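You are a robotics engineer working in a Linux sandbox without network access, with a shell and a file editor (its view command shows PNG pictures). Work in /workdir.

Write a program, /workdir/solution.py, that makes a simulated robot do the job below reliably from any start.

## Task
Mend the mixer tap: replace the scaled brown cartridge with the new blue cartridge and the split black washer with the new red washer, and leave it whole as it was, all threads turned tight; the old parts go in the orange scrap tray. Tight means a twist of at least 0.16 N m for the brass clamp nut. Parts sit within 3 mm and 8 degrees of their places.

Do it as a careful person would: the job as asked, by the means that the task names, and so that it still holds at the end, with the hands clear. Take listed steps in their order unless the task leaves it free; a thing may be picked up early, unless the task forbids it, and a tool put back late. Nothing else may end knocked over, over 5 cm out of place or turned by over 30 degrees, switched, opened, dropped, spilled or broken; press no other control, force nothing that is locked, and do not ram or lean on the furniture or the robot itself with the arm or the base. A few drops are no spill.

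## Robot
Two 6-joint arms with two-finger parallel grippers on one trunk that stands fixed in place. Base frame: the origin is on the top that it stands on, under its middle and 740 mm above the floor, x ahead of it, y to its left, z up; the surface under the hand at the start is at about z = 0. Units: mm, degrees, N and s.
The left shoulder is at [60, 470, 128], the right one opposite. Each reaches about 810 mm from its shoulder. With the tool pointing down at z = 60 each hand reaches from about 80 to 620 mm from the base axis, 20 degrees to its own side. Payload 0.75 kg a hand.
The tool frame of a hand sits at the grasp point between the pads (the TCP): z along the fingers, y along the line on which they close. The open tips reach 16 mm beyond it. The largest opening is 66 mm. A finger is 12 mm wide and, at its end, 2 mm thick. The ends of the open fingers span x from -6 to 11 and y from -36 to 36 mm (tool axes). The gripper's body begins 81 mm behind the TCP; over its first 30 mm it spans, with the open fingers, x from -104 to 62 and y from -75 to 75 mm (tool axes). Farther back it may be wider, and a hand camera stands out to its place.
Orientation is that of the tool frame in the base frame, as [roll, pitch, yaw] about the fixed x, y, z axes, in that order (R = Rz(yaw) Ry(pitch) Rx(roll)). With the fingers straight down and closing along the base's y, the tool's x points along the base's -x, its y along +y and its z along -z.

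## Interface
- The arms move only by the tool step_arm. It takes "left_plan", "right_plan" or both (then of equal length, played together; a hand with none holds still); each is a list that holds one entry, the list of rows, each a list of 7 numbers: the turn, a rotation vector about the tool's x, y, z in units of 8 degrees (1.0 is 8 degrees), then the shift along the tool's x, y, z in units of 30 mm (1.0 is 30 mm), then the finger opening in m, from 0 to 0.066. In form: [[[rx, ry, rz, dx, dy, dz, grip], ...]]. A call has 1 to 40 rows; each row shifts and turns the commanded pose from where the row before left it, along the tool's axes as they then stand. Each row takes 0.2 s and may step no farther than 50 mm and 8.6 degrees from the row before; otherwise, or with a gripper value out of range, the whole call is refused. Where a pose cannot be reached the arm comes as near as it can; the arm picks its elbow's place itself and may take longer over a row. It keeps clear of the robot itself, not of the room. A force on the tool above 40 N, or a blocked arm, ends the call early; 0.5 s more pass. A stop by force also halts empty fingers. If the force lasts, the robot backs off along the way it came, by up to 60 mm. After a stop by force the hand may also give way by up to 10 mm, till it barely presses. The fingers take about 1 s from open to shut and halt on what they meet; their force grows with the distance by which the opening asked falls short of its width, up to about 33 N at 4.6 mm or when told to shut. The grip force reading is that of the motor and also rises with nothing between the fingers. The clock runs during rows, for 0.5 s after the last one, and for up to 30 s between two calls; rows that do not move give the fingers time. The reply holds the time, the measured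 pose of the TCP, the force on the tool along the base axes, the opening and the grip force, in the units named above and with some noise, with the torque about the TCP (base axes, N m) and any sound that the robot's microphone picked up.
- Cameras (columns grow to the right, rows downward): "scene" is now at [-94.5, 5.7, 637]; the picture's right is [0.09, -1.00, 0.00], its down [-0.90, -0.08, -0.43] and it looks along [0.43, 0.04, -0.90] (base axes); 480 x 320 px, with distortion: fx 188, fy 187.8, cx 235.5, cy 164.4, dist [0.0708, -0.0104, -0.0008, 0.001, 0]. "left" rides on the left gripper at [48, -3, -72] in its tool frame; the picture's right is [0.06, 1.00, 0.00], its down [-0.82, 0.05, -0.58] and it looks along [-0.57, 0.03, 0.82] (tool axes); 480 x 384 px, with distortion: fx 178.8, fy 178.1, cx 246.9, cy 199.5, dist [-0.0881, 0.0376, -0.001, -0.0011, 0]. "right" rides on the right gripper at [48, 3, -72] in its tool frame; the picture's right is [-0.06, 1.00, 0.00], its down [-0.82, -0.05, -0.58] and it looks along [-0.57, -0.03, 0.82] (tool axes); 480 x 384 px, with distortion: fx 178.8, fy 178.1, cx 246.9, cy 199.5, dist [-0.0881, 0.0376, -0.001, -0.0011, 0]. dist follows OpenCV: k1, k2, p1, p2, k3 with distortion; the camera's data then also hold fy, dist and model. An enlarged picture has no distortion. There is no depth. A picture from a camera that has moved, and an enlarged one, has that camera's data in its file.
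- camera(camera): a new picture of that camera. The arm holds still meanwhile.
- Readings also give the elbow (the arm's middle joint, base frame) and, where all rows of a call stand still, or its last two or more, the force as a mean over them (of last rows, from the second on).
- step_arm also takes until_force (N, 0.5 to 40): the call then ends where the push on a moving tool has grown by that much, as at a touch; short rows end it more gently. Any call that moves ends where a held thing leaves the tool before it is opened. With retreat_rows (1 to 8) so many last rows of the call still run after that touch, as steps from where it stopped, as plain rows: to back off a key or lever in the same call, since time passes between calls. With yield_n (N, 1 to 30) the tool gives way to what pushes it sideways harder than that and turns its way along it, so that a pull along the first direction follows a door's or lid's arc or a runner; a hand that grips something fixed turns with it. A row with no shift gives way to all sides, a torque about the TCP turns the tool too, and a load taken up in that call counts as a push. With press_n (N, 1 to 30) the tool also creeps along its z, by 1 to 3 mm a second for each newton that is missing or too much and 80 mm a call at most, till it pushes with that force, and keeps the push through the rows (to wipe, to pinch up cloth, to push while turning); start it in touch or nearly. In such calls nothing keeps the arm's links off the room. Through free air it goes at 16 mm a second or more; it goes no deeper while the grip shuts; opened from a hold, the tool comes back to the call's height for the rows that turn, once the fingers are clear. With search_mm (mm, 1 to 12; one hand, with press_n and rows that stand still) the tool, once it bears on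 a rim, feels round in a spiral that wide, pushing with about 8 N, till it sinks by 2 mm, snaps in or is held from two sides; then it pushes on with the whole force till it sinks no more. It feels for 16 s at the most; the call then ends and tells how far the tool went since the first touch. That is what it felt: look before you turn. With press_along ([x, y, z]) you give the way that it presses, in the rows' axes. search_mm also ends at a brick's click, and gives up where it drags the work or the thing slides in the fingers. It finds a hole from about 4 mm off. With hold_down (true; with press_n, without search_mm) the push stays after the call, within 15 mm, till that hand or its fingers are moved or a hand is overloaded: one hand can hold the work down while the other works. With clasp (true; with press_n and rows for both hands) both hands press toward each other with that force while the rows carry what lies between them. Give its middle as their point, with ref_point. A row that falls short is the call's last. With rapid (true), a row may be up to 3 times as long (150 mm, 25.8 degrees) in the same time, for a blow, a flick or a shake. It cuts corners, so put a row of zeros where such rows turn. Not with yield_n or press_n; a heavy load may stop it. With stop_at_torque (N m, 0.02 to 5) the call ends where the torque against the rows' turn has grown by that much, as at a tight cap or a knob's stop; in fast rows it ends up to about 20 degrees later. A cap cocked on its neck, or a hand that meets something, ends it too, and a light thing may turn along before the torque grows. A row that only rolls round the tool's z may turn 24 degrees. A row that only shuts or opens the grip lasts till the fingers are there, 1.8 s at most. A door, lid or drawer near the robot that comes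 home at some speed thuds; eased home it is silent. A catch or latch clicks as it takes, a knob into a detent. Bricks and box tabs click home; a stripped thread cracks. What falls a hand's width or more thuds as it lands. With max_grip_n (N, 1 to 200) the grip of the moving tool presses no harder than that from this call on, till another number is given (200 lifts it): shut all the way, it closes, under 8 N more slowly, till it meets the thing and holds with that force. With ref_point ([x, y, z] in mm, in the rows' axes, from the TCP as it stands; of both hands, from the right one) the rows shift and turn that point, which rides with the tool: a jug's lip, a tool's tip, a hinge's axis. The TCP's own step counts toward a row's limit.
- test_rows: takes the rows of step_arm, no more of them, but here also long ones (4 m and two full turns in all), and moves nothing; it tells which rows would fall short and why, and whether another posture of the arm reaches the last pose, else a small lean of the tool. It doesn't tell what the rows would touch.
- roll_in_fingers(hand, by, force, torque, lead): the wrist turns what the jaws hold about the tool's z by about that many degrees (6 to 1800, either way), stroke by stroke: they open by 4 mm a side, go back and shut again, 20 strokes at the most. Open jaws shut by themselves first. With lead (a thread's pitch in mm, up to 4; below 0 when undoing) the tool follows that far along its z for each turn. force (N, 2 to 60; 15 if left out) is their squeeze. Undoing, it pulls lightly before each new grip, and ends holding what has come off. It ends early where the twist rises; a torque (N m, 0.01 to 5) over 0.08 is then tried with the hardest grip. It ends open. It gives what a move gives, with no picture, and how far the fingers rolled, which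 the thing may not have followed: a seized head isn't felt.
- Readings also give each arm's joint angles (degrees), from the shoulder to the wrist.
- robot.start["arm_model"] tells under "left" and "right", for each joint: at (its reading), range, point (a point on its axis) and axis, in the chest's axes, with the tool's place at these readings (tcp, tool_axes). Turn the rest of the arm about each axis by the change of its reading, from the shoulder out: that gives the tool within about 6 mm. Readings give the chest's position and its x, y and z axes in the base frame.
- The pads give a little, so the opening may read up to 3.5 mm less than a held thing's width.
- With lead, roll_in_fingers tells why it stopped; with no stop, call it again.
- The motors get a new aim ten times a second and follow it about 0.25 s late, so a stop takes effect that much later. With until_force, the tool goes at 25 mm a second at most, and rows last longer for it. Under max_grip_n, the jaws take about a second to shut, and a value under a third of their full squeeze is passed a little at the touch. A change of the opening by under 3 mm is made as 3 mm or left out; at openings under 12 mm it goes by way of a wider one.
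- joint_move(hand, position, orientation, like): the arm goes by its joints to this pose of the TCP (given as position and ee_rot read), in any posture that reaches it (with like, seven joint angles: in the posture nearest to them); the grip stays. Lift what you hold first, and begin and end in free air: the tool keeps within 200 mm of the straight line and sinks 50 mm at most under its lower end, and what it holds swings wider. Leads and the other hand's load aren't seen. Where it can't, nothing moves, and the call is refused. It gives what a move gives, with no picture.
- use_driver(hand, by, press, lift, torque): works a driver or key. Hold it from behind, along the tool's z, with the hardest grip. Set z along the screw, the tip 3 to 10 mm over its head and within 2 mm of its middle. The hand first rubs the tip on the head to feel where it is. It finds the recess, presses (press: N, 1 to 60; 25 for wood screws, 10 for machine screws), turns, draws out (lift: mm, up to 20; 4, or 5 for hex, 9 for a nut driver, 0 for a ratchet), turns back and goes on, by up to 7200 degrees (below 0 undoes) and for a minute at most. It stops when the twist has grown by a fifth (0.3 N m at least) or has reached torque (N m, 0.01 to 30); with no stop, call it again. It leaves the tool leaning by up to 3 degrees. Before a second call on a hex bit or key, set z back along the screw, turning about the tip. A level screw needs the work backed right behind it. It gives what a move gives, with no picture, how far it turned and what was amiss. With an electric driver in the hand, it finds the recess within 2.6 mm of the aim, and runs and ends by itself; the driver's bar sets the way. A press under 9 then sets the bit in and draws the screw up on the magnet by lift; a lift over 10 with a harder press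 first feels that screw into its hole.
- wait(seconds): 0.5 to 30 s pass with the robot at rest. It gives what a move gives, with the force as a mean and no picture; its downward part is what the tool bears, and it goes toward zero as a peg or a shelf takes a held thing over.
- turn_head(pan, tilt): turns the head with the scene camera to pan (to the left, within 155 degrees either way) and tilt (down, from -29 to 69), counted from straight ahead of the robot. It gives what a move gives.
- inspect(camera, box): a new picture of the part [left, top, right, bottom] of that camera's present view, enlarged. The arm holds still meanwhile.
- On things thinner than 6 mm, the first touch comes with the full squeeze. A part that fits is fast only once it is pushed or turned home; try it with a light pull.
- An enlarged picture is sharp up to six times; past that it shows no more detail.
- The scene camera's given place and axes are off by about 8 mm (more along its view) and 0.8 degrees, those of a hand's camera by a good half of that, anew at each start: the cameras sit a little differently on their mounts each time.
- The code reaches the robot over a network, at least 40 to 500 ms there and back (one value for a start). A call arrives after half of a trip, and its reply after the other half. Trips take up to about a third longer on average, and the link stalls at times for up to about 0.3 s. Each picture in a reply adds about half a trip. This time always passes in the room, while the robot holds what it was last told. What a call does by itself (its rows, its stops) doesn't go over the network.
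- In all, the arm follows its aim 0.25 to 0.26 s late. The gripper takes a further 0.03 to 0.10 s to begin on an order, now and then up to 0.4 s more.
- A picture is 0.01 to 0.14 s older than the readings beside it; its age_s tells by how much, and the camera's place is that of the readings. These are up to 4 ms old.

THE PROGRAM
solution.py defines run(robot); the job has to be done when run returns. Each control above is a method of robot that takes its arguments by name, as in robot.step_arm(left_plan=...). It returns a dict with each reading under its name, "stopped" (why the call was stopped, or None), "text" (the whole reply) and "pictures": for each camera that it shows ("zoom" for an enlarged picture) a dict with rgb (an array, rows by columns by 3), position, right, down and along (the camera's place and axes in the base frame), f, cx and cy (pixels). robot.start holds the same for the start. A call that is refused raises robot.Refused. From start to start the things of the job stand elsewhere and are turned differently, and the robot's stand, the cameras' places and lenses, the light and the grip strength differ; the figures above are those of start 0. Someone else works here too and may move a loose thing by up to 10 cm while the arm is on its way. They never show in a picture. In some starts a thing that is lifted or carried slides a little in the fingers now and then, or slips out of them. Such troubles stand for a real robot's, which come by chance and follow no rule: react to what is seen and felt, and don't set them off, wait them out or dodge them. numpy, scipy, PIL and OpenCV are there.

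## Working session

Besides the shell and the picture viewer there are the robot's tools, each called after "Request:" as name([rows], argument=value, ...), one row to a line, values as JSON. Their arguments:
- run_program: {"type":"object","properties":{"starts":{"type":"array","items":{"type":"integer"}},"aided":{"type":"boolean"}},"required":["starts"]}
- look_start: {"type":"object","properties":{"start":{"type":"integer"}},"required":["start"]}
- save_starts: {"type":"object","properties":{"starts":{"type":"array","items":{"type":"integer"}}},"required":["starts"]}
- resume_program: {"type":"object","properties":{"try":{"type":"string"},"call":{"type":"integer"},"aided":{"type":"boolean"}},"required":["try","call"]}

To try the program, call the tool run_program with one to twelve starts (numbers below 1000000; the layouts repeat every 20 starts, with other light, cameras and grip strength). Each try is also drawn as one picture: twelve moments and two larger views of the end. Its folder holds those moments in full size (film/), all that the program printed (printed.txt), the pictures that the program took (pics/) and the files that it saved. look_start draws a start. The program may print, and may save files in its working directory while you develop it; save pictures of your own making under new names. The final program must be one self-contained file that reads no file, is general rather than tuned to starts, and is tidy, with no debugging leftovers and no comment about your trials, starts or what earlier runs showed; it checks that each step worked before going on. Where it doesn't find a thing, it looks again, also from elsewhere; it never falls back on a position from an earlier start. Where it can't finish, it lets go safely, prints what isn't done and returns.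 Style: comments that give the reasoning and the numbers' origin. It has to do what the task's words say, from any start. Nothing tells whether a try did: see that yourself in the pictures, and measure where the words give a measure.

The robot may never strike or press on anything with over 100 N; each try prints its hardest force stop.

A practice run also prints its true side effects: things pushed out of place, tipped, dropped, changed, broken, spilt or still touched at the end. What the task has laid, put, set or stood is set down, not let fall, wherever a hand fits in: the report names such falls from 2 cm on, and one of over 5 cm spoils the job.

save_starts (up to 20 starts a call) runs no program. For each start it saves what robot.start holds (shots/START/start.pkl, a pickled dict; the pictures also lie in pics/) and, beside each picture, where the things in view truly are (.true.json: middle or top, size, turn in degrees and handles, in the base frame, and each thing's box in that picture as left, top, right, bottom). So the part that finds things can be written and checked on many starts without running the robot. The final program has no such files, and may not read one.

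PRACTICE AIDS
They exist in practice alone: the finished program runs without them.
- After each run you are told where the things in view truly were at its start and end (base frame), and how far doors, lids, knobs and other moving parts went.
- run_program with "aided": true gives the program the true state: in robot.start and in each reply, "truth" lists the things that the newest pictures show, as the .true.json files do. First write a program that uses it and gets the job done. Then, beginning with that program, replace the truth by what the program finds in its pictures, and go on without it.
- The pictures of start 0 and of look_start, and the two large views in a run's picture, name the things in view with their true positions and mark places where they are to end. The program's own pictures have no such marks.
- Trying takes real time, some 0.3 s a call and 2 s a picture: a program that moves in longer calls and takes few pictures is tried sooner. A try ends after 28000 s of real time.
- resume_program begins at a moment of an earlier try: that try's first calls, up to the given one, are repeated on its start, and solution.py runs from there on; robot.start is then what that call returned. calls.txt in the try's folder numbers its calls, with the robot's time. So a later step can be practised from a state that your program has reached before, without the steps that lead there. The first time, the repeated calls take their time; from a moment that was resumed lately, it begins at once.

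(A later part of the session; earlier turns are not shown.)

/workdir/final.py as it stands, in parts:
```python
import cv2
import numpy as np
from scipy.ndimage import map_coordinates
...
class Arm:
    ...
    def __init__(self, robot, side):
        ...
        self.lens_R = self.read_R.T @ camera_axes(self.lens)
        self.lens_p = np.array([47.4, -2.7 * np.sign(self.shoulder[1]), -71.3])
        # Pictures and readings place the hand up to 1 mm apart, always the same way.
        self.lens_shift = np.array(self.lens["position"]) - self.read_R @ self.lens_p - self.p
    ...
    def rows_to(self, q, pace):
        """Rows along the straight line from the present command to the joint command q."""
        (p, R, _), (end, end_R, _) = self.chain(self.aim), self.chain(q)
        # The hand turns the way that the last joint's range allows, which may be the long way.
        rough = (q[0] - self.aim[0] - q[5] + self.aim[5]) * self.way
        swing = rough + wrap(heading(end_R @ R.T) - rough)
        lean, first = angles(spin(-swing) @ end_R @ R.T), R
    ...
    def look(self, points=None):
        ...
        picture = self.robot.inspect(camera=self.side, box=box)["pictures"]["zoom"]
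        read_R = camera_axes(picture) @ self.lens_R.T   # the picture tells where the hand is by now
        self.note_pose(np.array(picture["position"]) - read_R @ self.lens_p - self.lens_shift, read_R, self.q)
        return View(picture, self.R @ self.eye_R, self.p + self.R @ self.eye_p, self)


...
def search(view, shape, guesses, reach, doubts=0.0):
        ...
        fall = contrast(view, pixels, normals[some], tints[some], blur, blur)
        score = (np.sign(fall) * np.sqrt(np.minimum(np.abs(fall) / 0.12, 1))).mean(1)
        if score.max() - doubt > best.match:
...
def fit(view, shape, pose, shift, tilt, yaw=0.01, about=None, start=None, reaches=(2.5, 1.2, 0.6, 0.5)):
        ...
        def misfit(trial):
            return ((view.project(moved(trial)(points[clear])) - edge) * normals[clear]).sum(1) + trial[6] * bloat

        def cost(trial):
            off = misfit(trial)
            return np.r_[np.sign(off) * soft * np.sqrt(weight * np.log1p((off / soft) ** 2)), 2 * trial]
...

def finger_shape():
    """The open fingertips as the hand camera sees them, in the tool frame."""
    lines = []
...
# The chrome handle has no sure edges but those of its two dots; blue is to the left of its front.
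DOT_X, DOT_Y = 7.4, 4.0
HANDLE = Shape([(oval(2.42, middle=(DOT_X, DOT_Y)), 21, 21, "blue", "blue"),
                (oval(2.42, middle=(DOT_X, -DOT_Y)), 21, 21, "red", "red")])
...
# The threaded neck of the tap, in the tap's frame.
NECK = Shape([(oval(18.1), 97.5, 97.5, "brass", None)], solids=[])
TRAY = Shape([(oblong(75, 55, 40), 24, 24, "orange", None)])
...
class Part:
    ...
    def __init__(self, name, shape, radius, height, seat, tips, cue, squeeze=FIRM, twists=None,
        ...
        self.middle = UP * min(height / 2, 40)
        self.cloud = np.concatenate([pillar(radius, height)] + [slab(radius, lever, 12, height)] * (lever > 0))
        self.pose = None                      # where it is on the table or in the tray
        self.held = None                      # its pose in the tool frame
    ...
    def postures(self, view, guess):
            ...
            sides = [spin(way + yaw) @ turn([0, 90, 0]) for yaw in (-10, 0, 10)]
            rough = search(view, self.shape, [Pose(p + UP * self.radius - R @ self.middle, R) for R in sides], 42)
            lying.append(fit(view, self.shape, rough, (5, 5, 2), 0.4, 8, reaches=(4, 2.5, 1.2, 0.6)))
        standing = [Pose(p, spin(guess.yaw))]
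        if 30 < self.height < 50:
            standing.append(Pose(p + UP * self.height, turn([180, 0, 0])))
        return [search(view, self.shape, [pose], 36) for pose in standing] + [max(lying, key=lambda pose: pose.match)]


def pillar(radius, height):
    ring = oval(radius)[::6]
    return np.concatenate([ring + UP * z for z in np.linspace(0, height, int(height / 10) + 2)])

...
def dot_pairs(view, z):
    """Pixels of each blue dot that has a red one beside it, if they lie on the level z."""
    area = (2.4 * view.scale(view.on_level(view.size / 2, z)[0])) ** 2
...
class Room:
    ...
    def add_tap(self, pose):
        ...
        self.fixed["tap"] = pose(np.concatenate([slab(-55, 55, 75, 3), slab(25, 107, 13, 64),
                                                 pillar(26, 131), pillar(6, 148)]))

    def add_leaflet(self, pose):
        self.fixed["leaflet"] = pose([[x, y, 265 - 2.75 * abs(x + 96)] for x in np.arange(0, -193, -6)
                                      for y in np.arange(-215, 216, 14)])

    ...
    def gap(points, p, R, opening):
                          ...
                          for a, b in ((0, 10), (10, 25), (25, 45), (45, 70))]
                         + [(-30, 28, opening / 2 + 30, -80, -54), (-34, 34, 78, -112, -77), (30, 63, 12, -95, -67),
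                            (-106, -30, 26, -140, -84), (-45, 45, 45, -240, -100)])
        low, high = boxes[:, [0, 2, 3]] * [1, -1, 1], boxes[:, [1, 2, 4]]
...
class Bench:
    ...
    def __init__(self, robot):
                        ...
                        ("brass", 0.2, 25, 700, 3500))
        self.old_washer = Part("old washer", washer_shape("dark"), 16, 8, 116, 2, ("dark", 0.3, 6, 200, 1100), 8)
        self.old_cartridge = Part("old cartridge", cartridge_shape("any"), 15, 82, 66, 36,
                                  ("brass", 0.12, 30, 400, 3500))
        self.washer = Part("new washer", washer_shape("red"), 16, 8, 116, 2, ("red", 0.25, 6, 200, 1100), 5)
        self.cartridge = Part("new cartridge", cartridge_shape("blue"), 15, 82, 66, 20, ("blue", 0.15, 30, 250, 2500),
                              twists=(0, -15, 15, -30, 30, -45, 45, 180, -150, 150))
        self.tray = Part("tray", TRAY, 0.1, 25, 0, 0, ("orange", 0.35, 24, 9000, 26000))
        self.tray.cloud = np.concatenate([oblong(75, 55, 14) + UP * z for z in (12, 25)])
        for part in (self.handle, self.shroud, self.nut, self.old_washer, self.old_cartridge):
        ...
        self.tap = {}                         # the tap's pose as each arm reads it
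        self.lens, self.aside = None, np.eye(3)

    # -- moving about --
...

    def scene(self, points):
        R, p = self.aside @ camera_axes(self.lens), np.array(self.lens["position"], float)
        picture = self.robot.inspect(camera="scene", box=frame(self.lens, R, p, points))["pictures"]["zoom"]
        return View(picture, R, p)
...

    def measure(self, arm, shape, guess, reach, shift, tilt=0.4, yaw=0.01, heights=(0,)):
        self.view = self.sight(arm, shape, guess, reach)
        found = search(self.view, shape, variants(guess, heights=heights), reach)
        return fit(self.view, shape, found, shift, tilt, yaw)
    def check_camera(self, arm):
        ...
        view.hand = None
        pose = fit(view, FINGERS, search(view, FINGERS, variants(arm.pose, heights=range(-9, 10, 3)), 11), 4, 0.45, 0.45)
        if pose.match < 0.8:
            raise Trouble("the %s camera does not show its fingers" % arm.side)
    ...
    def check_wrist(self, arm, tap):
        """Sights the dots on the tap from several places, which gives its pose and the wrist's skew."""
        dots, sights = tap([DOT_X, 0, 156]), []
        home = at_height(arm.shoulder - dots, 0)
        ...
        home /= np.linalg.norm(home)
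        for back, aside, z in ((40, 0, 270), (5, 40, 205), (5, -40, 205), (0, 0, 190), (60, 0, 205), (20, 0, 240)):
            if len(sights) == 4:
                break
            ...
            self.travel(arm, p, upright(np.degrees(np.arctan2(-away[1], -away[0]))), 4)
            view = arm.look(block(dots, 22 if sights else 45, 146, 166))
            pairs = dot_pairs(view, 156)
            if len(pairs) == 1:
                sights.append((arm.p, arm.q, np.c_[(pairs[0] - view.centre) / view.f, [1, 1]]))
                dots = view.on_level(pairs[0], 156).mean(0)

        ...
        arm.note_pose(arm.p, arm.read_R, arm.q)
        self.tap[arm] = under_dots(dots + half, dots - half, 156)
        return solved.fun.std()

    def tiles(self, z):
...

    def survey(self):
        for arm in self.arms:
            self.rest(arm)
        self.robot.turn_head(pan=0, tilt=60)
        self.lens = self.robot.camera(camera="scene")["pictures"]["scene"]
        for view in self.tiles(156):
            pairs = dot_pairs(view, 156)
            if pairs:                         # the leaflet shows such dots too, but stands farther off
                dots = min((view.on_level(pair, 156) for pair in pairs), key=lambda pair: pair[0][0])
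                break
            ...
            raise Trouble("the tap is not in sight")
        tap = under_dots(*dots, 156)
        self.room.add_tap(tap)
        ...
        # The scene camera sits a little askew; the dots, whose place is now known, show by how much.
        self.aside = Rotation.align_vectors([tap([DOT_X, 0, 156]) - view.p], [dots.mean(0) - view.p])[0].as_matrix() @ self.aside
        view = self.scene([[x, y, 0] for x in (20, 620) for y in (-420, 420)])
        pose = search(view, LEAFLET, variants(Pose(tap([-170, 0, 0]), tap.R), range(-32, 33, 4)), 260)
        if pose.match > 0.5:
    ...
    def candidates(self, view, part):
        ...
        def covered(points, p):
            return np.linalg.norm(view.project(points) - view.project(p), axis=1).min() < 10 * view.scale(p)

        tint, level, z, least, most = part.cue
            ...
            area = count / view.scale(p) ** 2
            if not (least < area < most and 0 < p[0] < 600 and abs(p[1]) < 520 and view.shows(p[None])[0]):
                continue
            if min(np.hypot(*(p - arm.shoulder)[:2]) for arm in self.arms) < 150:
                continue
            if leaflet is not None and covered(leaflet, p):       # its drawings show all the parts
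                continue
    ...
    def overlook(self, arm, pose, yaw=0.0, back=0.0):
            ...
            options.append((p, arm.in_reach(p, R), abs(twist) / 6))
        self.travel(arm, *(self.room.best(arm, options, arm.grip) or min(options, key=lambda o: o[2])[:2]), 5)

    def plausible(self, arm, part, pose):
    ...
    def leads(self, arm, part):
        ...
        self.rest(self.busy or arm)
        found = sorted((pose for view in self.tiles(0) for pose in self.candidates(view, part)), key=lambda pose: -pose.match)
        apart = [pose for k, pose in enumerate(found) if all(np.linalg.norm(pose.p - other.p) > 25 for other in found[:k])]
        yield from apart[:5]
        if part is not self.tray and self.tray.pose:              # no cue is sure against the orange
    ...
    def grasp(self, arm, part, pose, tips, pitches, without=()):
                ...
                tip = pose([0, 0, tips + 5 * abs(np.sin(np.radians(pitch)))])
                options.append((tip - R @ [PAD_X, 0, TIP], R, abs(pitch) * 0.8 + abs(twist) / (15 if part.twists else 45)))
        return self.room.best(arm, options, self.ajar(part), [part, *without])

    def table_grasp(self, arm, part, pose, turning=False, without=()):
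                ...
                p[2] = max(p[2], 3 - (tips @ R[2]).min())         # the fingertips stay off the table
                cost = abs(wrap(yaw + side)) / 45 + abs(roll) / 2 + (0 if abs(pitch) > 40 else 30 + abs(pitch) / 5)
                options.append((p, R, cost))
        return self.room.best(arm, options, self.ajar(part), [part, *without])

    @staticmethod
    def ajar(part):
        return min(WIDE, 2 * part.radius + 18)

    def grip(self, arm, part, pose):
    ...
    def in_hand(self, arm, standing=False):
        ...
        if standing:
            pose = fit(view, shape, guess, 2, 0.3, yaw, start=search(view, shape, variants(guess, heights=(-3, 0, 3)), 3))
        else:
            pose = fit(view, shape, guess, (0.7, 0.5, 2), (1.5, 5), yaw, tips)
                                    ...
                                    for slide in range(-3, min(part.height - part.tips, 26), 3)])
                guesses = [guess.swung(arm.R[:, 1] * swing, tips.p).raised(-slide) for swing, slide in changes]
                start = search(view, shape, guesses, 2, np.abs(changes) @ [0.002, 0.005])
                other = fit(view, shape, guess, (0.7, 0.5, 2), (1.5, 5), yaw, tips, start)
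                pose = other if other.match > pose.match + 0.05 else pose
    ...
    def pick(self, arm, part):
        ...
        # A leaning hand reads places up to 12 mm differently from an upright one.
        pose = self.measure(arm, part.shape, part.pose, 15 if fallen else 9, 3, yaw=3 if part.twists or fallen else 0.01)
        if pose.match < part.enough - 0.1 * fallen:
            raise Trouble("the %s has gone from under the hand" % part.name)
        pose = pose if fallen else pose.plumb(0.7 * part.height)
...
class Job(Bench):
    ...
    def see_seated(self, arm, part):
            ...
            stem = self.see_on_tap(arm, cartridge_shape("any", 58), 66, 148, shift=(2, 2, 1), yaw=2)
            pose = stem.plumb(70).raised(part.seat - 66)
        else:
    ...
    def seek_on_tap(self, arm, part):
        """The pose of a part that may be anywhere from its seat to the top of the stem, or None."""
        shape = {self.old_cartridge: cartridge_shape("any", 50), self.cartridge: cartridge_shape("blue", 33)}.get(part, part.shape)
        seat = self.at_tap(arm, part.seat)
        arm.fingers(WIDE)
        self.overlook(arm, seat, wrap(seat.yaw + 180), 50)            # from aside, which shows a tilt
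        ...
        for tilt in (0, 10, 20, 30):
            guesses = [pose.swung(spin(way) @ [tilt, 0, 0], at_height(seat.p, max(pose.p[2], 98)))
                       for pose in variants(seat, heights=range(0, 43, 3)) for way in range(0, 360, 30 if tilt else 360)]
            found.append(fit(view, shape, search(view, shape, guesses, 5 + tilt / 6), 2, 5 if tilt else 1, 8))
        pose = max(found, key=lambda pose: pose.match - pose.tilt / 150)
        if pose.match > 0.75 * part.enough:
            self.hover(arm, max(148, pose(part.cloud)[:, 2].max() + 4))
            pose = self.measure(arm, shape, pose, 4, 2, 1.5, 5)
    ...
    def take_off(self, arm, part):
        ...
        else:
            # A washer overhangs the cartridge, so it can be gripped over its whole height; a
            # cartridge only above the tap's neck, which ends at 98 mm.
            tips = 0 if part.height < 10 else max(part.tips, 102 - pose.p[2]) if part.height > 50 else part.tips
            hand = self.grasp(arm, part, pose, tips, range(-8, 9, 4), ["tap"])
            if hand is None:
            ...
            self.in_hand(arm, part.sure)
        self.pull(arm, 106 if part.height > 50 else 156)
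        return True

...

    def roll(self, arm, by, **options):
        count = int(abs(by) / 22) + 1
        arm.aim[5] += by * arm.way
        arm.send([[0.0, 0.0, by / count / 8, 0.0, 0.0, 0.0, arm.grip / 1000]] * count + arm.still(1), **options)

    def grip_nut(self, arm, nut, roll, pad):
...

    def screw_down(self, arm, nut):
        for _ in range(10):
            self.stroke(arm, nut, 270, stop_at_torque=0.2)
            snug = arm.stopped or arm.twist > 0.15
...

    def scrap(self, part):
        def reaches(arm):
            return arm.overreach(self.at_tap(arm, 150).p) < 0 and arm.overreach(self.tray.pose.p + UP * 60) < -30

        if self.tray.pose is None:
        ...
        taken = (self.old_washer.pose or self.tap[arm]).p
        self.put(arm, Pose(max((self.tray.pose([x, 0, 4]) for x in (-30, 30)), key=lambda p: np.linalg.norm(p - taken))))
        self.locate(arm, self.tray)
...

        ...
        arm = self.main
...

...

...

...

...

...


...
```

```bash
cd /workdir && cat > /tmp/tidy.py <<'E'
import sys; sys.path.insert(0,'/workdir')
from ed import sub
f='s1_arm.py'
sub(f,'import cv2\n','''"""Mends the mixer tap with a new cartridge and a new washer, and scraps the old ones.

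The order is that of the leaflet on the table: handle, shroud and clamp nut off; washer and
cartridge out and into the tray; the new cartridge and washer in; nut, shroud and handle back on.
The fits have about 1 mm of play, but the hand is some mm from where its motors read it. So each
part is measured with the camera of the hand that takes it, again once it is in the fingers, and
once more when it has been let go.

Where the numbers come from: those of the hand, its camera, the rows of step_arm and the forces of
push fits are from the robot's description. The sizes of the parts are those of this make of tap,
measured in enlarged pictures; play and stiffness of the joints are those of this make of arm,
measured against its own readings. Where anything stands is found anew by looking.
"""
import cv2
''')
sub(f,'''        read_R = camera_axes(picture) @ self.lens_R.T   # the picture tells where the hand is by now
        self.note_pose(np.array(picture["position"]) - read_R @ self.lens_p - self.lens_shift, read_R, self.q)
''','''        read_R = camera_axes(picture) @ self.lens_R.T   # the picture tells where the hand is by now
        p = np.array(picture["position"]) - read_R @ self.lens_p - self.lens_shift
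        self.note_pose(p, read_R, self.q)
''')
sub(f,'''        self.lens_p = np.array([47.4, -2.7 * np.sign(self.shoulder[1]), -71.3])
''','''        self.lens_p = np.array([47.4, -2.7 * np.sign(self.shoulder[1]), -71.3])   # in the tool frame
''')
sub(f,'''        """Rows along the straight line from the present command to the joint command q."""
''','''        """Rows along the straight line from the present command to the joint command q.

        A row counts turns in units of 8 degrees, shifts in units of 30 mm and the opening in m.
        """
''')
f='s2_view.py'
sub(f,'''            return ((view.project(moved(trial)(points[clear])) - edge) * normals[clear]).sum(1) + trial[6] * bloat
''','''            off = view.project(moved(trial)(points[clear])) - edge
            return (off * normals[clear]).sum(1) + trial[6] * bloat
''')
sub(f,'''        def cost(trial):
''','''        def cost(trial):                      # it grows only slowly for an edge of something else
''')
sub(f,'''        score = (np.sign(fall)''','''        # A contrast of 0.12 is a clear edge; more counts no more, or one glint would outweigh the rest.
        score = (np.sign(fall)''')
f='s3_parts.py'
sub(f,'''        self.cloud = np.concatenate([pillar(radius, height)] + [slab(radius, lever, 12, height)] * (lever > 0))
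''','''        self.cloud = pillar(radius, height)   # points on its surface, which the hand keeps clear of
        if lever:
            self.cloud = np.r_[self.cloud, slab(radius, lever, 12, height)]
''')
sub(f,'''            rough = search(view, self.shape, [Pose(p + UP * self.radius - R @ self.middle, R) for R in sides], 42)
            lying.append(fit(view, self.shape, rough, (5, 5, 2), 0.4, 8, reaches=(4, 2.5, 1.2, 0.6)))
''','''            poses = [Pose(p + UP * self.radius - R @ self.middle, R) for R in sides]
            rough = search(view, self.shape, poses, 42)
            lying.append(fit(view, self.shape, rough, (5, 5, 2), 0.4, 8, reaches=(4, 2.5, 1.2, 0.6)))
''')
sub(f,'''        if 30 < self.height < 50:
''','''        if 30 < self.height < 50:             # only the nut and the shroud have a top to stand on
''')
sub(f,'''        return [search(view, self.shape, [pose], 36) for pose in standing] + [max(lying, key=lambda pose: pose.match)]
''','''        standing = [search(view, self.shape, [pose], 36) for pose in standing]
        return standing + [max(lying, key=lambda pose: pose.match)]
''')
sub(f,''', "brass", None)], solids=[])''',''', "brass", None)])''')
sub(f,'''def pillar(radius, height):
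''','''def pillar(radius, height):
    """Points on the side of a cylinder, about 10 mm apart."""
''')
sub(f,'''    """Pixels of each blue dot that has a red one beside it, if they lie on the level z."""''',
'''    """Pixels of each blue dot that has a red one 8 mm beside it, if they lie on the level z."""''')
f='s4_room.py'
sub(f,'''                         + [(-30, 28, opening / 2 + 30, -80, -54), (-34, 34, 78, -112, -77), (30, 63, 12, -95, -67),
                            (-106, -30, 26, -140, -84), (-45, 45, 45, -240, -100)])''','''                         + [(-30, 28, opening / 2 + 30, -80, -54), (-34, 34, 78, -112, -77),
                            (30, 63, 12, -95, -67), (-106, -30, 26, -140, -84), (-45, 45, 45, -240, -100)])''')
sub(f,'''    def add_leaflet(self, pose):
''','''    def add_leaflet(self, pose):
        """A tent that is 430 mm wide, 192 mm deep and 265 mm high."""
''')
f='s5_bench.py'
sub(f,'''        self.old_washer = Part("old washer", washer_shape("dark"), 16, 8, 116, 2, ("dark", 0.3, 6, 200, 1100), 8)
''','''        # The washers are gripped lightly, so that they stay round enough to pass over the stem.
        self.old_washer = Part("old washer", washer_shape("dark"), 16, 8, 116, 2,
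                               ("dark", 0.3, 6, 200, 1100), squeeze=8)
''')
sub(f,'''        self.washer = Part("new washer", washer_shape("red"), 16, 8, 116, 2, ("red", 0.25, 6, 200, 1100), 5)
        self.cartridge = Part("new cartridge", cartridge_shape("blue"), 15, 82, 66, 20, ("blue", 0.15, 30, 250, 2500),
''','''        self.washer = Part("new washer", washer_shape("red"), 16, 8, 116, 2,
                           ("red", 0.25, 6, 200, 1100), squeeze=5)
        self.cartridge = Part("new cartridge", cartridge_shape("blue"), 15, 82, 66, 20,
                              ("blue", 0.15, 30, 250, 2500),
''')
sub(f,'''        pose = fit(view, FINGERS, search(view, FINGERS, variants(arm.pose, heights=range(-9, 10, 3)), 11), 4, 0.45, 0.45)
''','''        rough = search(view, FINGERS, variants(arm.pose, heights=range(-9, 10, 3)), 11)
        pose = fit(view, FINGERS, rough, 4, 0.45, 0.45)       # its mount is good to 4 mm and 0.45 degrees
''')
sub(f,'''        for back, aside, z in ((40, 0, 270), (5, 40, 205), (5, -40, 205), (0, 0, 190), (60, 0, 205), (20, 0, 240)):
''','''        # From above, from either side and from close by; two more in case a finger hides the dots.
        places = ((40, 0, 270), (5, 40, 205), (5, -40, 205), (0, 0, 190), (60, 0, 205), (20, 0, 240))
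        for back, aside, z in places:
''')
sub(f,'''        self.tap[arm] = under_dots(dots + half, dots - half, 156)
        return solved.fun.std()
''','''        self.tap[arm] = under_dots(dots + half, dots - half, DOT_Z)
''')
sub(f,'''        self.aside = Rotation.align_vectors([tap([DOT_X, 0, 156]) - view.p], [dots.mean(0) - view.p])[0].as_matrix() @ self.aside
        view = self.scene([[x, y, 0] for x in (20, 620) for y in (-420, 420)])
''','''        known, seen = tap([DOT_X, 0, DOT_Z]) - view.p, dots.mean(0) - view.p
        self.aside = Rotation.align_vectors([known], [seen])[0].as_matrix() @ self.aside
        view = self.scene([[x, y, 0] for x in (20, 620) for y in (-420, 420)])
''')
sub(f,'tap([DOT_X, 0, 156])','tap([DOT_X, 0, DOT_Z])',0)
sub(f,'dot_pairs(view, 156)','dot_pairs(view, DOT_Z)',0)
sub(f,'view.on_level(pairs[0], 156)','view.on_level(pairs[0], DOT_Z)')
sub(f,'self.tiles(156)','self.tiles(DOT_Z)')
sub(f,'view.on_level(pair, 156)','view.on_level(pair, DOT_Z)')
sub(f,'under_dots(*dots, 156)','under_dots(*dots, DOT_Z)')
sub(f,'block(dots, 22 if sights else 45, 146, 166)','block(dots, 22 if sights else 45, DOT_Z - 10, DOT_Z + 10)')
sub('s3_parts.py','DOT_X, DOT_Y = 7.4, 4.0\n','DOT_X, DOT_Y, DOT_Z = 7.4, 4.0, 156.0         # their height is that on the whole tap\n')
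sub(f,'''            return np.linalg.norm(view.project(points) - view.project(p), axis=1).min() < 10 * view.scale(p)
''','''            apart = np.linalg.norm(view.project(points) - view.project(p), axis=1)
            return apart.min() < 10 * view.scale(p)
''')
sub(f,'''            if not (least < area < most and 0 < p[0] < 600 and abs(p[1]) < 520 and view.shows(p[None])[0]):
                continue
            if min(np.hypot(*(p - arm.shoulder)[:2]) for arm in self.arms) < 150:
                continue
''','''            if not (least < area < most and 0 < p[0] < 600 and abs(p[1]) < 520 and view.shows(p[None])[0]):
                continue
            if min(np.hypot(*(p - arm.shoulder)[:2]) for arm in self.arms) < 150:     # the arms' feet
                continue
''')
sub(f,'''        self.travel(arm, *(self.room.best(arm, options, arm.grip) or min(options, key=lambda o: o[2])[:2]), 5)
''','''        p, R = self.room.best(arm, options, arm.grip) or min(options, key=lambda option: option[2])[:2]
        self.travel(arm, p, R, 5)
''')
sub(f,'''        found = sorted((pose for view in self.tiles(0) for pose in self.candidates(view, part)), key=lambda pose: -pose.match)
        apart = [pose for k, pose in enumerate(found) if all(np.linalg.norm(pose.p - other.p) > 25 for other in found[:k])]
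''','''        found = [pose for view in self.tiles(0) for pose in self.candidates(view, part)]
        found.sort(key=lambda pose: -pose.match)
        apart = [pose for k, pose in enumerate(found)             # the tiles overlap
                 if all(np.linalg.norm(pose.p - other.p) > 25 for other in found[:k])]
''')
sub(f,'''                options.append((tip - R @ [PAD_X, 0, TIP], R, abs(pitch) * 0.8 + abs(twist) / (15 if part.twists else 45)))
''','''                cost = abs(pitch) * 0.8 + abs(twist) / (15 if part.twists else 45)    # in mm of room
                options.append((tip - R @ [PAD_X, 0, TIP], R, cost))
''')
sub(f,'''                cost = abs(wrap(yaw + side)) / 45 + abs(roll) / 2 + (0 if abs(pitch) > 40 else 30 + abs(pitch) / 5)
                options.append((p, R, cost))
''','''                cost = abs(wrap(yaw + side)) / 45 + abs(roll) / 2
                options.append((p, R, cost if abs(pitch) > 40 else cost + 30 + abs(pitch) / 5))
''')
sub(f,'''    def ajar(part):
''','''    def ajar(part):
        """The opening that leaves 9 mm on either side of a part."""
''')
sub(f,'''            pose = fit(view, shape, guess, 2, 0.3, yaw, start=search(view, shape, variants(guess, heights=(-3, 0, 3)), 3))
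''','''            start = search(view, shape, variants(guess, heights=(-3, 0, 3)), 3)
            pose = fit(view, shape, guess, 2, 0.3, yaw, start=start)
''')
sub(f,'''                guesses = [guess.swung(arm.R[:, 1] * swing, tips.p).raised(-slide) for swing, slide in changes]
''','''                guesses = [guess.swung(arm.R[:, 1] * swing, tips.p).raised(-slide)
                           for swing, slide in changes]
''')
sub(f,'''        pose = self.measure(arm, part.shape, part.pose, 15 if fallen else 9, 3, yaw=3 if part.twists or fallen else 0.01)
''','''        pose = self.measure(arm, part.shape, part.pose, 15 if fallen else 9, 3,
                            yaw=3 if part.twists or fallen else 0.01)
''')
sub(f,'''    def measure(self, arm, shape, guess, reach, shift, tilt=0.4, yaw=0.01, heights=(0,)):
''','''    def measure(self, arm, shape, guess, reach, shift, tilt=0.4, yaw=0.01, heights=(0,)):
        """The pose of a shape within reach of the guess, from a new picture that stays in self.view."""
''')
sub(f,'''        self.lens, self.aside = None, np.eye(3)
''','''        self.main, self.helper = self.arms    # the main arm does all the fitting
        self.lens, self.aside = None, np.eye(3)   # the scene camera's data, and how askew it sits
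        self.view = None
''')
sub(f,'''    def scene(self, points):
''','''    def scene(self, points):
        """An enlarged picture of these points from the scene camera."""
''')
sub(f,'''    def survey(self):
''','''    def survey(self):
        """Finds the tap, checks both hands against it, and notes roughly where all else stands."""
''')
f='s6_job.py'
sub(f,'''        shape = {self.old_cartridge: cartridge_shape("any", 50), self.cartridge: cartridge_shape("blue", 33)}.get(part, part.shape)
''','''        shape = {self.old_cartridge: cartridge_shape("any", 50),
                 self.cartridge: cartridge_shape("blue", 33)}.get(part, part.shape)
''')
sub(f,'''                       for pose in variants(seat, heights=range(0, 43, 3)) for way in range(0, 360, 30 if tilt else 360)]
            found.append(fit(view, shape, search(view, shape, guesses, 5 + tilt / 6), 2, 5 if tilt else 1, 8))
''','''                       for pose in variants(seat, heights=range(0, 43, 3))
                       for way in range(0, 360, 30 if tilt else 360)]
            rough = search(view, shape, guesses, 5 + tilt / 6)
            found.append(fit(view, shape, rough, 2, 5 if tilt else 1, 8))
''')
sub(f,'''            tips = 0 if part.height < 10 else max(part.tips, 102 - pose.p[2]) if part.height > 50 else part.tips
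''','''            tips = 0 if part.height < 10 else part.tips
            if part.height > 50:
                tips = max(tips, 102 - pose.p[2])
''')
sub(f,'''        self.pull(arm, 106 if part.height > 50 else 156)
''','''        self.pull(arm, 106 if part.height > 50 else 156)              # 8 mm over the neck, or the stem
''')
sub(f,'''        arm.send([[0.0, 0.0, by / count / 8, 0.0, 0.0, 0.0, arm.grip / 1000]] * count + arm.still(1), **options)
''','''        rows = [[0.0, 0.0, by / count / 8, 0.0, 0.0, 0.0, arm.grip / 1000]] * count
        arm.send(rows + arm.still(1), **options)
''')
sub(f,'''    def roll(self, arm, by, **options):
''','''    def roll(self, arm, by, **options):
        """Turns the hand about its own axis; such a row may turn up to 24 degrees."""
''')
sub(f,'''    def screw_down(self, arm, nut):
''','''    def screw_down(self, arm, nut):
        """Turns the nut till the twist reads well over the 0.16 N m asked, since friction adds to it."""
''')
sub(f,'''            return arm.overreach(self.at_tap(arm, 150).p) < 0 and arm.overreach(self.tray.pose.p + UP * 60) < -30
''','''            return (arm.overreach(self.at_tap(arm, 150).p) < 0
                    and arm.overreach(self.tray.pose.p + UP * 60) < -30)
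''')
sub(f,'''    def scrap(self, part):
''','''    def scrap(self, part):
        """Sets an old part down in the tray, by way of the table if no arm reaches both tap and tray."""
''')
sub(f,'''        self.put(arm, Pose(max((self.tray.pose([x, 0, 4]) for x in (-30, 30)), key=lambda p: np.linalg.norm(p - taken))))
''','''        halves = [self.tray.pose([x, 0, 4]) for x in (-30, 30)]
        self.put(arm, Pose(max(halves, key=lambda p: np.linalg.norm(p - taken))))
''')
sub(f,'''        pose = self.measure(arm, cartridge_shape("blue", 16), seat.raised(19), 3, 2, yaw=4, heights=(-3, 0, 3))
''','''        pose = self.measure(arm, cartridge_shape("blue", 16), seat.raised(19), 3, 2,
                            yaw=4, heights=(-3, 0, 3))
''')
sub(f,'''            part.seated = self.see_on_tap(arm, cartridge_shape("blue", 33), 66, 148, yaw=3, heights=(0, 3, 6)).plumb(66)
''','''            pose = self.see_on_tap(arm, cartridge_shape("blue", 33), 66, 148, yaw=3, heights=(0, 3, 6))
            part.seated = pose.plumb(66)
''')
sub(f,'''    def fit_cartridge(self, part):
''','''    def fit_cartridge(self, part):
        """Its foot enters the neck 32 mm above its seat, with its rib towards the spout."""
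''')
sub(f,'''    def fit_washer(self, part):
''','''    def fit_washer(self, part):
        """It passes the stem's top 32 mm, and the cartridge's shoulder 16 mm, above its seat."""
''')
sub(f,'''    def fit_nut(self, part):
''','''    def fit_nut(self, part):
        """It passes the stem's top 60 mm above its seat, and meets the thread 5 mm above it."""
''')
sub(f,'''    def fit_shroud(self, part):
''','''    def fit_shroud(self, part):
        """It passes the stem's top 62 mm above its seat, and snaps on over the last 4 mm."""
''')
sub(f,'''    def fit_handle(self, part):
''','''    def fit_handle(self, part):
        """Its socket meets the stem 13 mm above its seat, and has to be square with it."""
''')
sub(f,'''        self.snap_on(part, part.seated, 62, ((46, 0), (37, 1), (25, 1), (13, 1), (4, 2)), (6, 12, 18, 24), 34)
''','''        steps = ((46, 0), (37, 1), (25, 1), (13, 1), (4, 2))
        self.snap_on(part, part.seated, 62, steps, (6, 12, 18, 24), 34)
''')
sub(f,'''        stem = self.see_on_tap(self.main, cartridge_shape("blue", 58), 66, 148, shift=(2, 2, 1), yaw=3).plumb(82)
''','''        stem = self.see_on_tap(self.main, cartridge_shape("blue", 58), 66, 148, shift=(2, 2, 1), yaw=3)
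        stem = stem.plumb(82)
''')
s=open(f).read()
i=s.index('    def run(self):\n'); j=s.index('def run(robot):')
s=s[:i]+'''    def run(self):
        steps = [("find the tap", self.survey, None)]
        for verb, step, part in (
                ("take off", self.park, self.handle), ("take off", self.park, self.shroud),
                ("take off", self.park, self.nut), ("scrap", self.scrap, self.old_washer),
                ("scrap", self.scrap, self.old_cartridge), ("fit", self.fit_cartridge, self.cartridge),
                ("fit", self.fit_washer, self.washer), ("fit", self.fit_nut, self.nut),
                ("fit", self.fit_shroud, self.shroud), ("fit", self.fit_handle, self.handle)):
            steps.append(("%s the %s" % (verb, part.name), step, part))
        undone = [name for name, _, _ in steps]
        for name, step, part in steps:
            try:
                self.attempt(step, part)
                undone.remove(name)
            except Exception as trouble:      # whatever it was, the hands still have to let go safely
                print("Could not %s, because %s." % (name, trouble))
                if step != self.scrap or part.on_tap:     # a stray old part need not leave the tap in pieces
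                    break
        if undone:
            print("Not done: %s." % ", ".join(undone))
        else:
            print("The tap is mended, and the old parts are in the tray.")
        for step in [self.free_hands] + [lambda arm=arm: self.rest(arm) for arm in self.arms]:
            try:
                step()
            except Exception as trouble:
                print("The hands may not be clear, because %s." % trouble)


'''+s[j:]
open(f,'w').write(s)
E
python3 /tmp/tidy.py && ./mk.sh && for f in s?_*.py; do awk -v f=$f 'length>110{print f":"NR": "length": "$0}' $f; done; grep -n "\b148\b" s6_job.py; sed -n 1,16p final.py; python3 -c "
import importlib.util,sys
sys.path.insert(0,'/workdir'); import final; print('import ok')"
```

```text
26:            stem = self.see_on_tap(arm, cartridge_shape("any", 58), 66, 148, shift=(2, 2, 1), yaw=2)
29:            pose = self.see_on_tap(arm, part.shape, part.seat, max(148, part.seat + part.height),
54:            self.hover(arm, max(148, pose(part.cloud)[:, 2].max() + 4))
225:        pose = self.see_on_tap(self.main, part.shape, part.seat, max(148, part.seat + part.height),
302:            pose = self.see_on_tap(arm, cartridge_shape("blue", 33), 66, 148, yaw=3, heights=(0, 3, 6))
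321:        pose = self.see_on_tap(arm, part.shape, 116, 148, tilt=4)
348:        stem = self.see_on_tap(self.main, cartridge_shape("blue", 58), 66, 148, shift=(2, 2, 1), yaw=3)
"""Mends the mixer tap with a new cartridge and a new washer, and scraps the old ones.

The order is that of the leaflet on the table: handle, shroud and clamp nut off; washer and
cartridge out and into the tray; the new cartridge and washer in; nut, shroud and handle back on.
The fits have about 1 mm of play, but the hand is some mm from where its motors read it. So each
part is measured with the camera of the hand that takes it, again once it is in the fingers, and
once more when it has been let go.

Where the numbers come from: those of the hand, its camera, the rows of step_arm and the forces of
push fits are from the robot's description. The sizes of the parts are those of this make of tap,
measured in enlarged pictures; play and stiffness of the joints are those of this make of arm,
measured against its own readings. Where anything stands is found anew by looking.
"""
import cv2
import numpy as np
from scipy.ndimage import map_coordinates
import ok
```

```bash
cd /workdir && cat > /tmp/tidy2.py <<'E'
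import sys,re; sys.path.insert(0,'/workdir')
from ed import sub
f='s1_arm.py'
sub(f,'''The order is that of the leaflet on the table: handle, shroud and clamp nut off; washer and
cartridge out and into the tray; the new cartridge and washer in; nut, shroud and handle back on.
The fits have about 1 mm of play, but the hand is some mm from where its motors read it. So each
''','''Handle, shroud and clamp nut come off and wait on the table; the old washer and cartridge go in
the tray; then the new cartridge and washer go in, and nut, shroud and handle back on.
The fits forgive about 1.5 mm, but the hand is some mm from where its motors read it. So each
''')
f='s3_parts.py'
sub(f,'''def finger_shape():
''','''# Heights in the whole tap, above the table: the cartridge's foot, the top of the threaded neck that
# holds it, and the top of its stem.
FOOT, NECK_TOP, STEM_TOP = 66.0, 98.0, 148.0


def finger_shape():
''')
sub('s4_room.py','pillar(6, 148)','pillar(6, STEM_TOP)')
sub('s5_bench.py','15, 82, 66,','15, 82, FOOT,',0)
f='s6_job.py'
s=open(f).read()
s=re.sub(r'\b148\b','STEM_TOP',s)
s=s.replace(', 66, STEM_TOP',', FOOT, STEM_TOP').replace('part.seat - 66','part.seat - FOOT')
open(f,'w').write(s)
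sub(f,'max(pose.p[2], 98)','max(pose.p[2], NECK_TOP)')
sub(f,'''            # A washer overhangs the cartridge, so it can be gripped over its whole height; a
            # cartridge only above the tap's neck, which ends at 98 mm.
''','''            # A washer overhangs the cartridge, so it can be gripped over its whole height; a
            # cartridge only above the tap's neck.
''')
sub(f,'102 - pose.p[2]','NECK_TOP + 4 - pose.p[2]')
sub(f,'''        self.pull(arm, 106 if part.height > 50 else 156)              # 8 mm over the neck, or the stem
''','''        self.pull(arm, (NECK_TOP if part.height > 50 else STEM_TOP) + 8)
''')
sub(f,'NECK, 0, 98)','NECK, 0, NECK_TOP)')
sub(f,"and the cartridge's shoulder 16 mm","and the cartridge's collar 16 mm")
sub(f,'''        pose = self.see_on_tap(arm, part.shape, 116, STEM_TOP, tilt=4)''','''        pose = self.see_on_tap(arm, part.shape, part.seat, STEM_TOP, tilt=4)''')
sub(f,'''            pose = self.see_on_tap(arm, cartridge_shape("blue", 33), FOOT, STEM_TOP, yaw=3, heights=(0, 3, 6))
''','''            pose = self.see_on_tap(arm, cartridge_shape("blue", 33), FOOT, STEM_TOP,
                                   yaw=3, heights=(0, 3, 6))
''')
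E
python3 /tmp/tidy2.py && ./mk.sh && for f in s?_*.py; do awk -v f=$f 'length>110{print f":"NR": "length": "$0}' $f; done; diff <(cat old/v048/s?_*.py) final.py | grep -c '^[<>]'; grep -n "STEM_TOP\|FOOT" s6_job.py | cut -c1-140
```

```text
225
26:            stem = self.see_on_tap(arm, cartridge_shape("any", 58), FOOT, STEM_TOP, shift=(2, 2, 1), yaw=2)
27:            pose = stem.plumb(70).raised(part.seat - FOOT)
29:            pose = self.see_on_tap(arm, part.shape, part.seat, max(STEM_TOP, part.seat + part.height),
54:            self.hover(arm, max(STEM_TOP, pose(part.cloud)[:, 2].max() + 4))
84:        self.pull(arm, (NECK_TOP if part.height > 50 else STEM_TOP) + 8)
225:        pose = self.see_on_tap(self.main, part.shape, part.seat, max(STEM_TOP, part.seat + part.height),
302:            pose = self.see_on_tap(arm, cartridge_shape("blue", 33), FOOT, STEM_TOP,
322:        pose = self.see_on_tap(arm, part.shape, part.seat, STEM_TOP, tilt=4)
349:        stem = self.see_on_tap(self.main, cartridge_shape("blue", 58), FOOT, STEM_TOP, shift=(2, 2, 1), yaw=3)
354:        self.snap_on(part, stem.raised(part.seat - FOOT), 13, ((10, 2), (5, 3)), (4, 10, 16, 22), 12)
```

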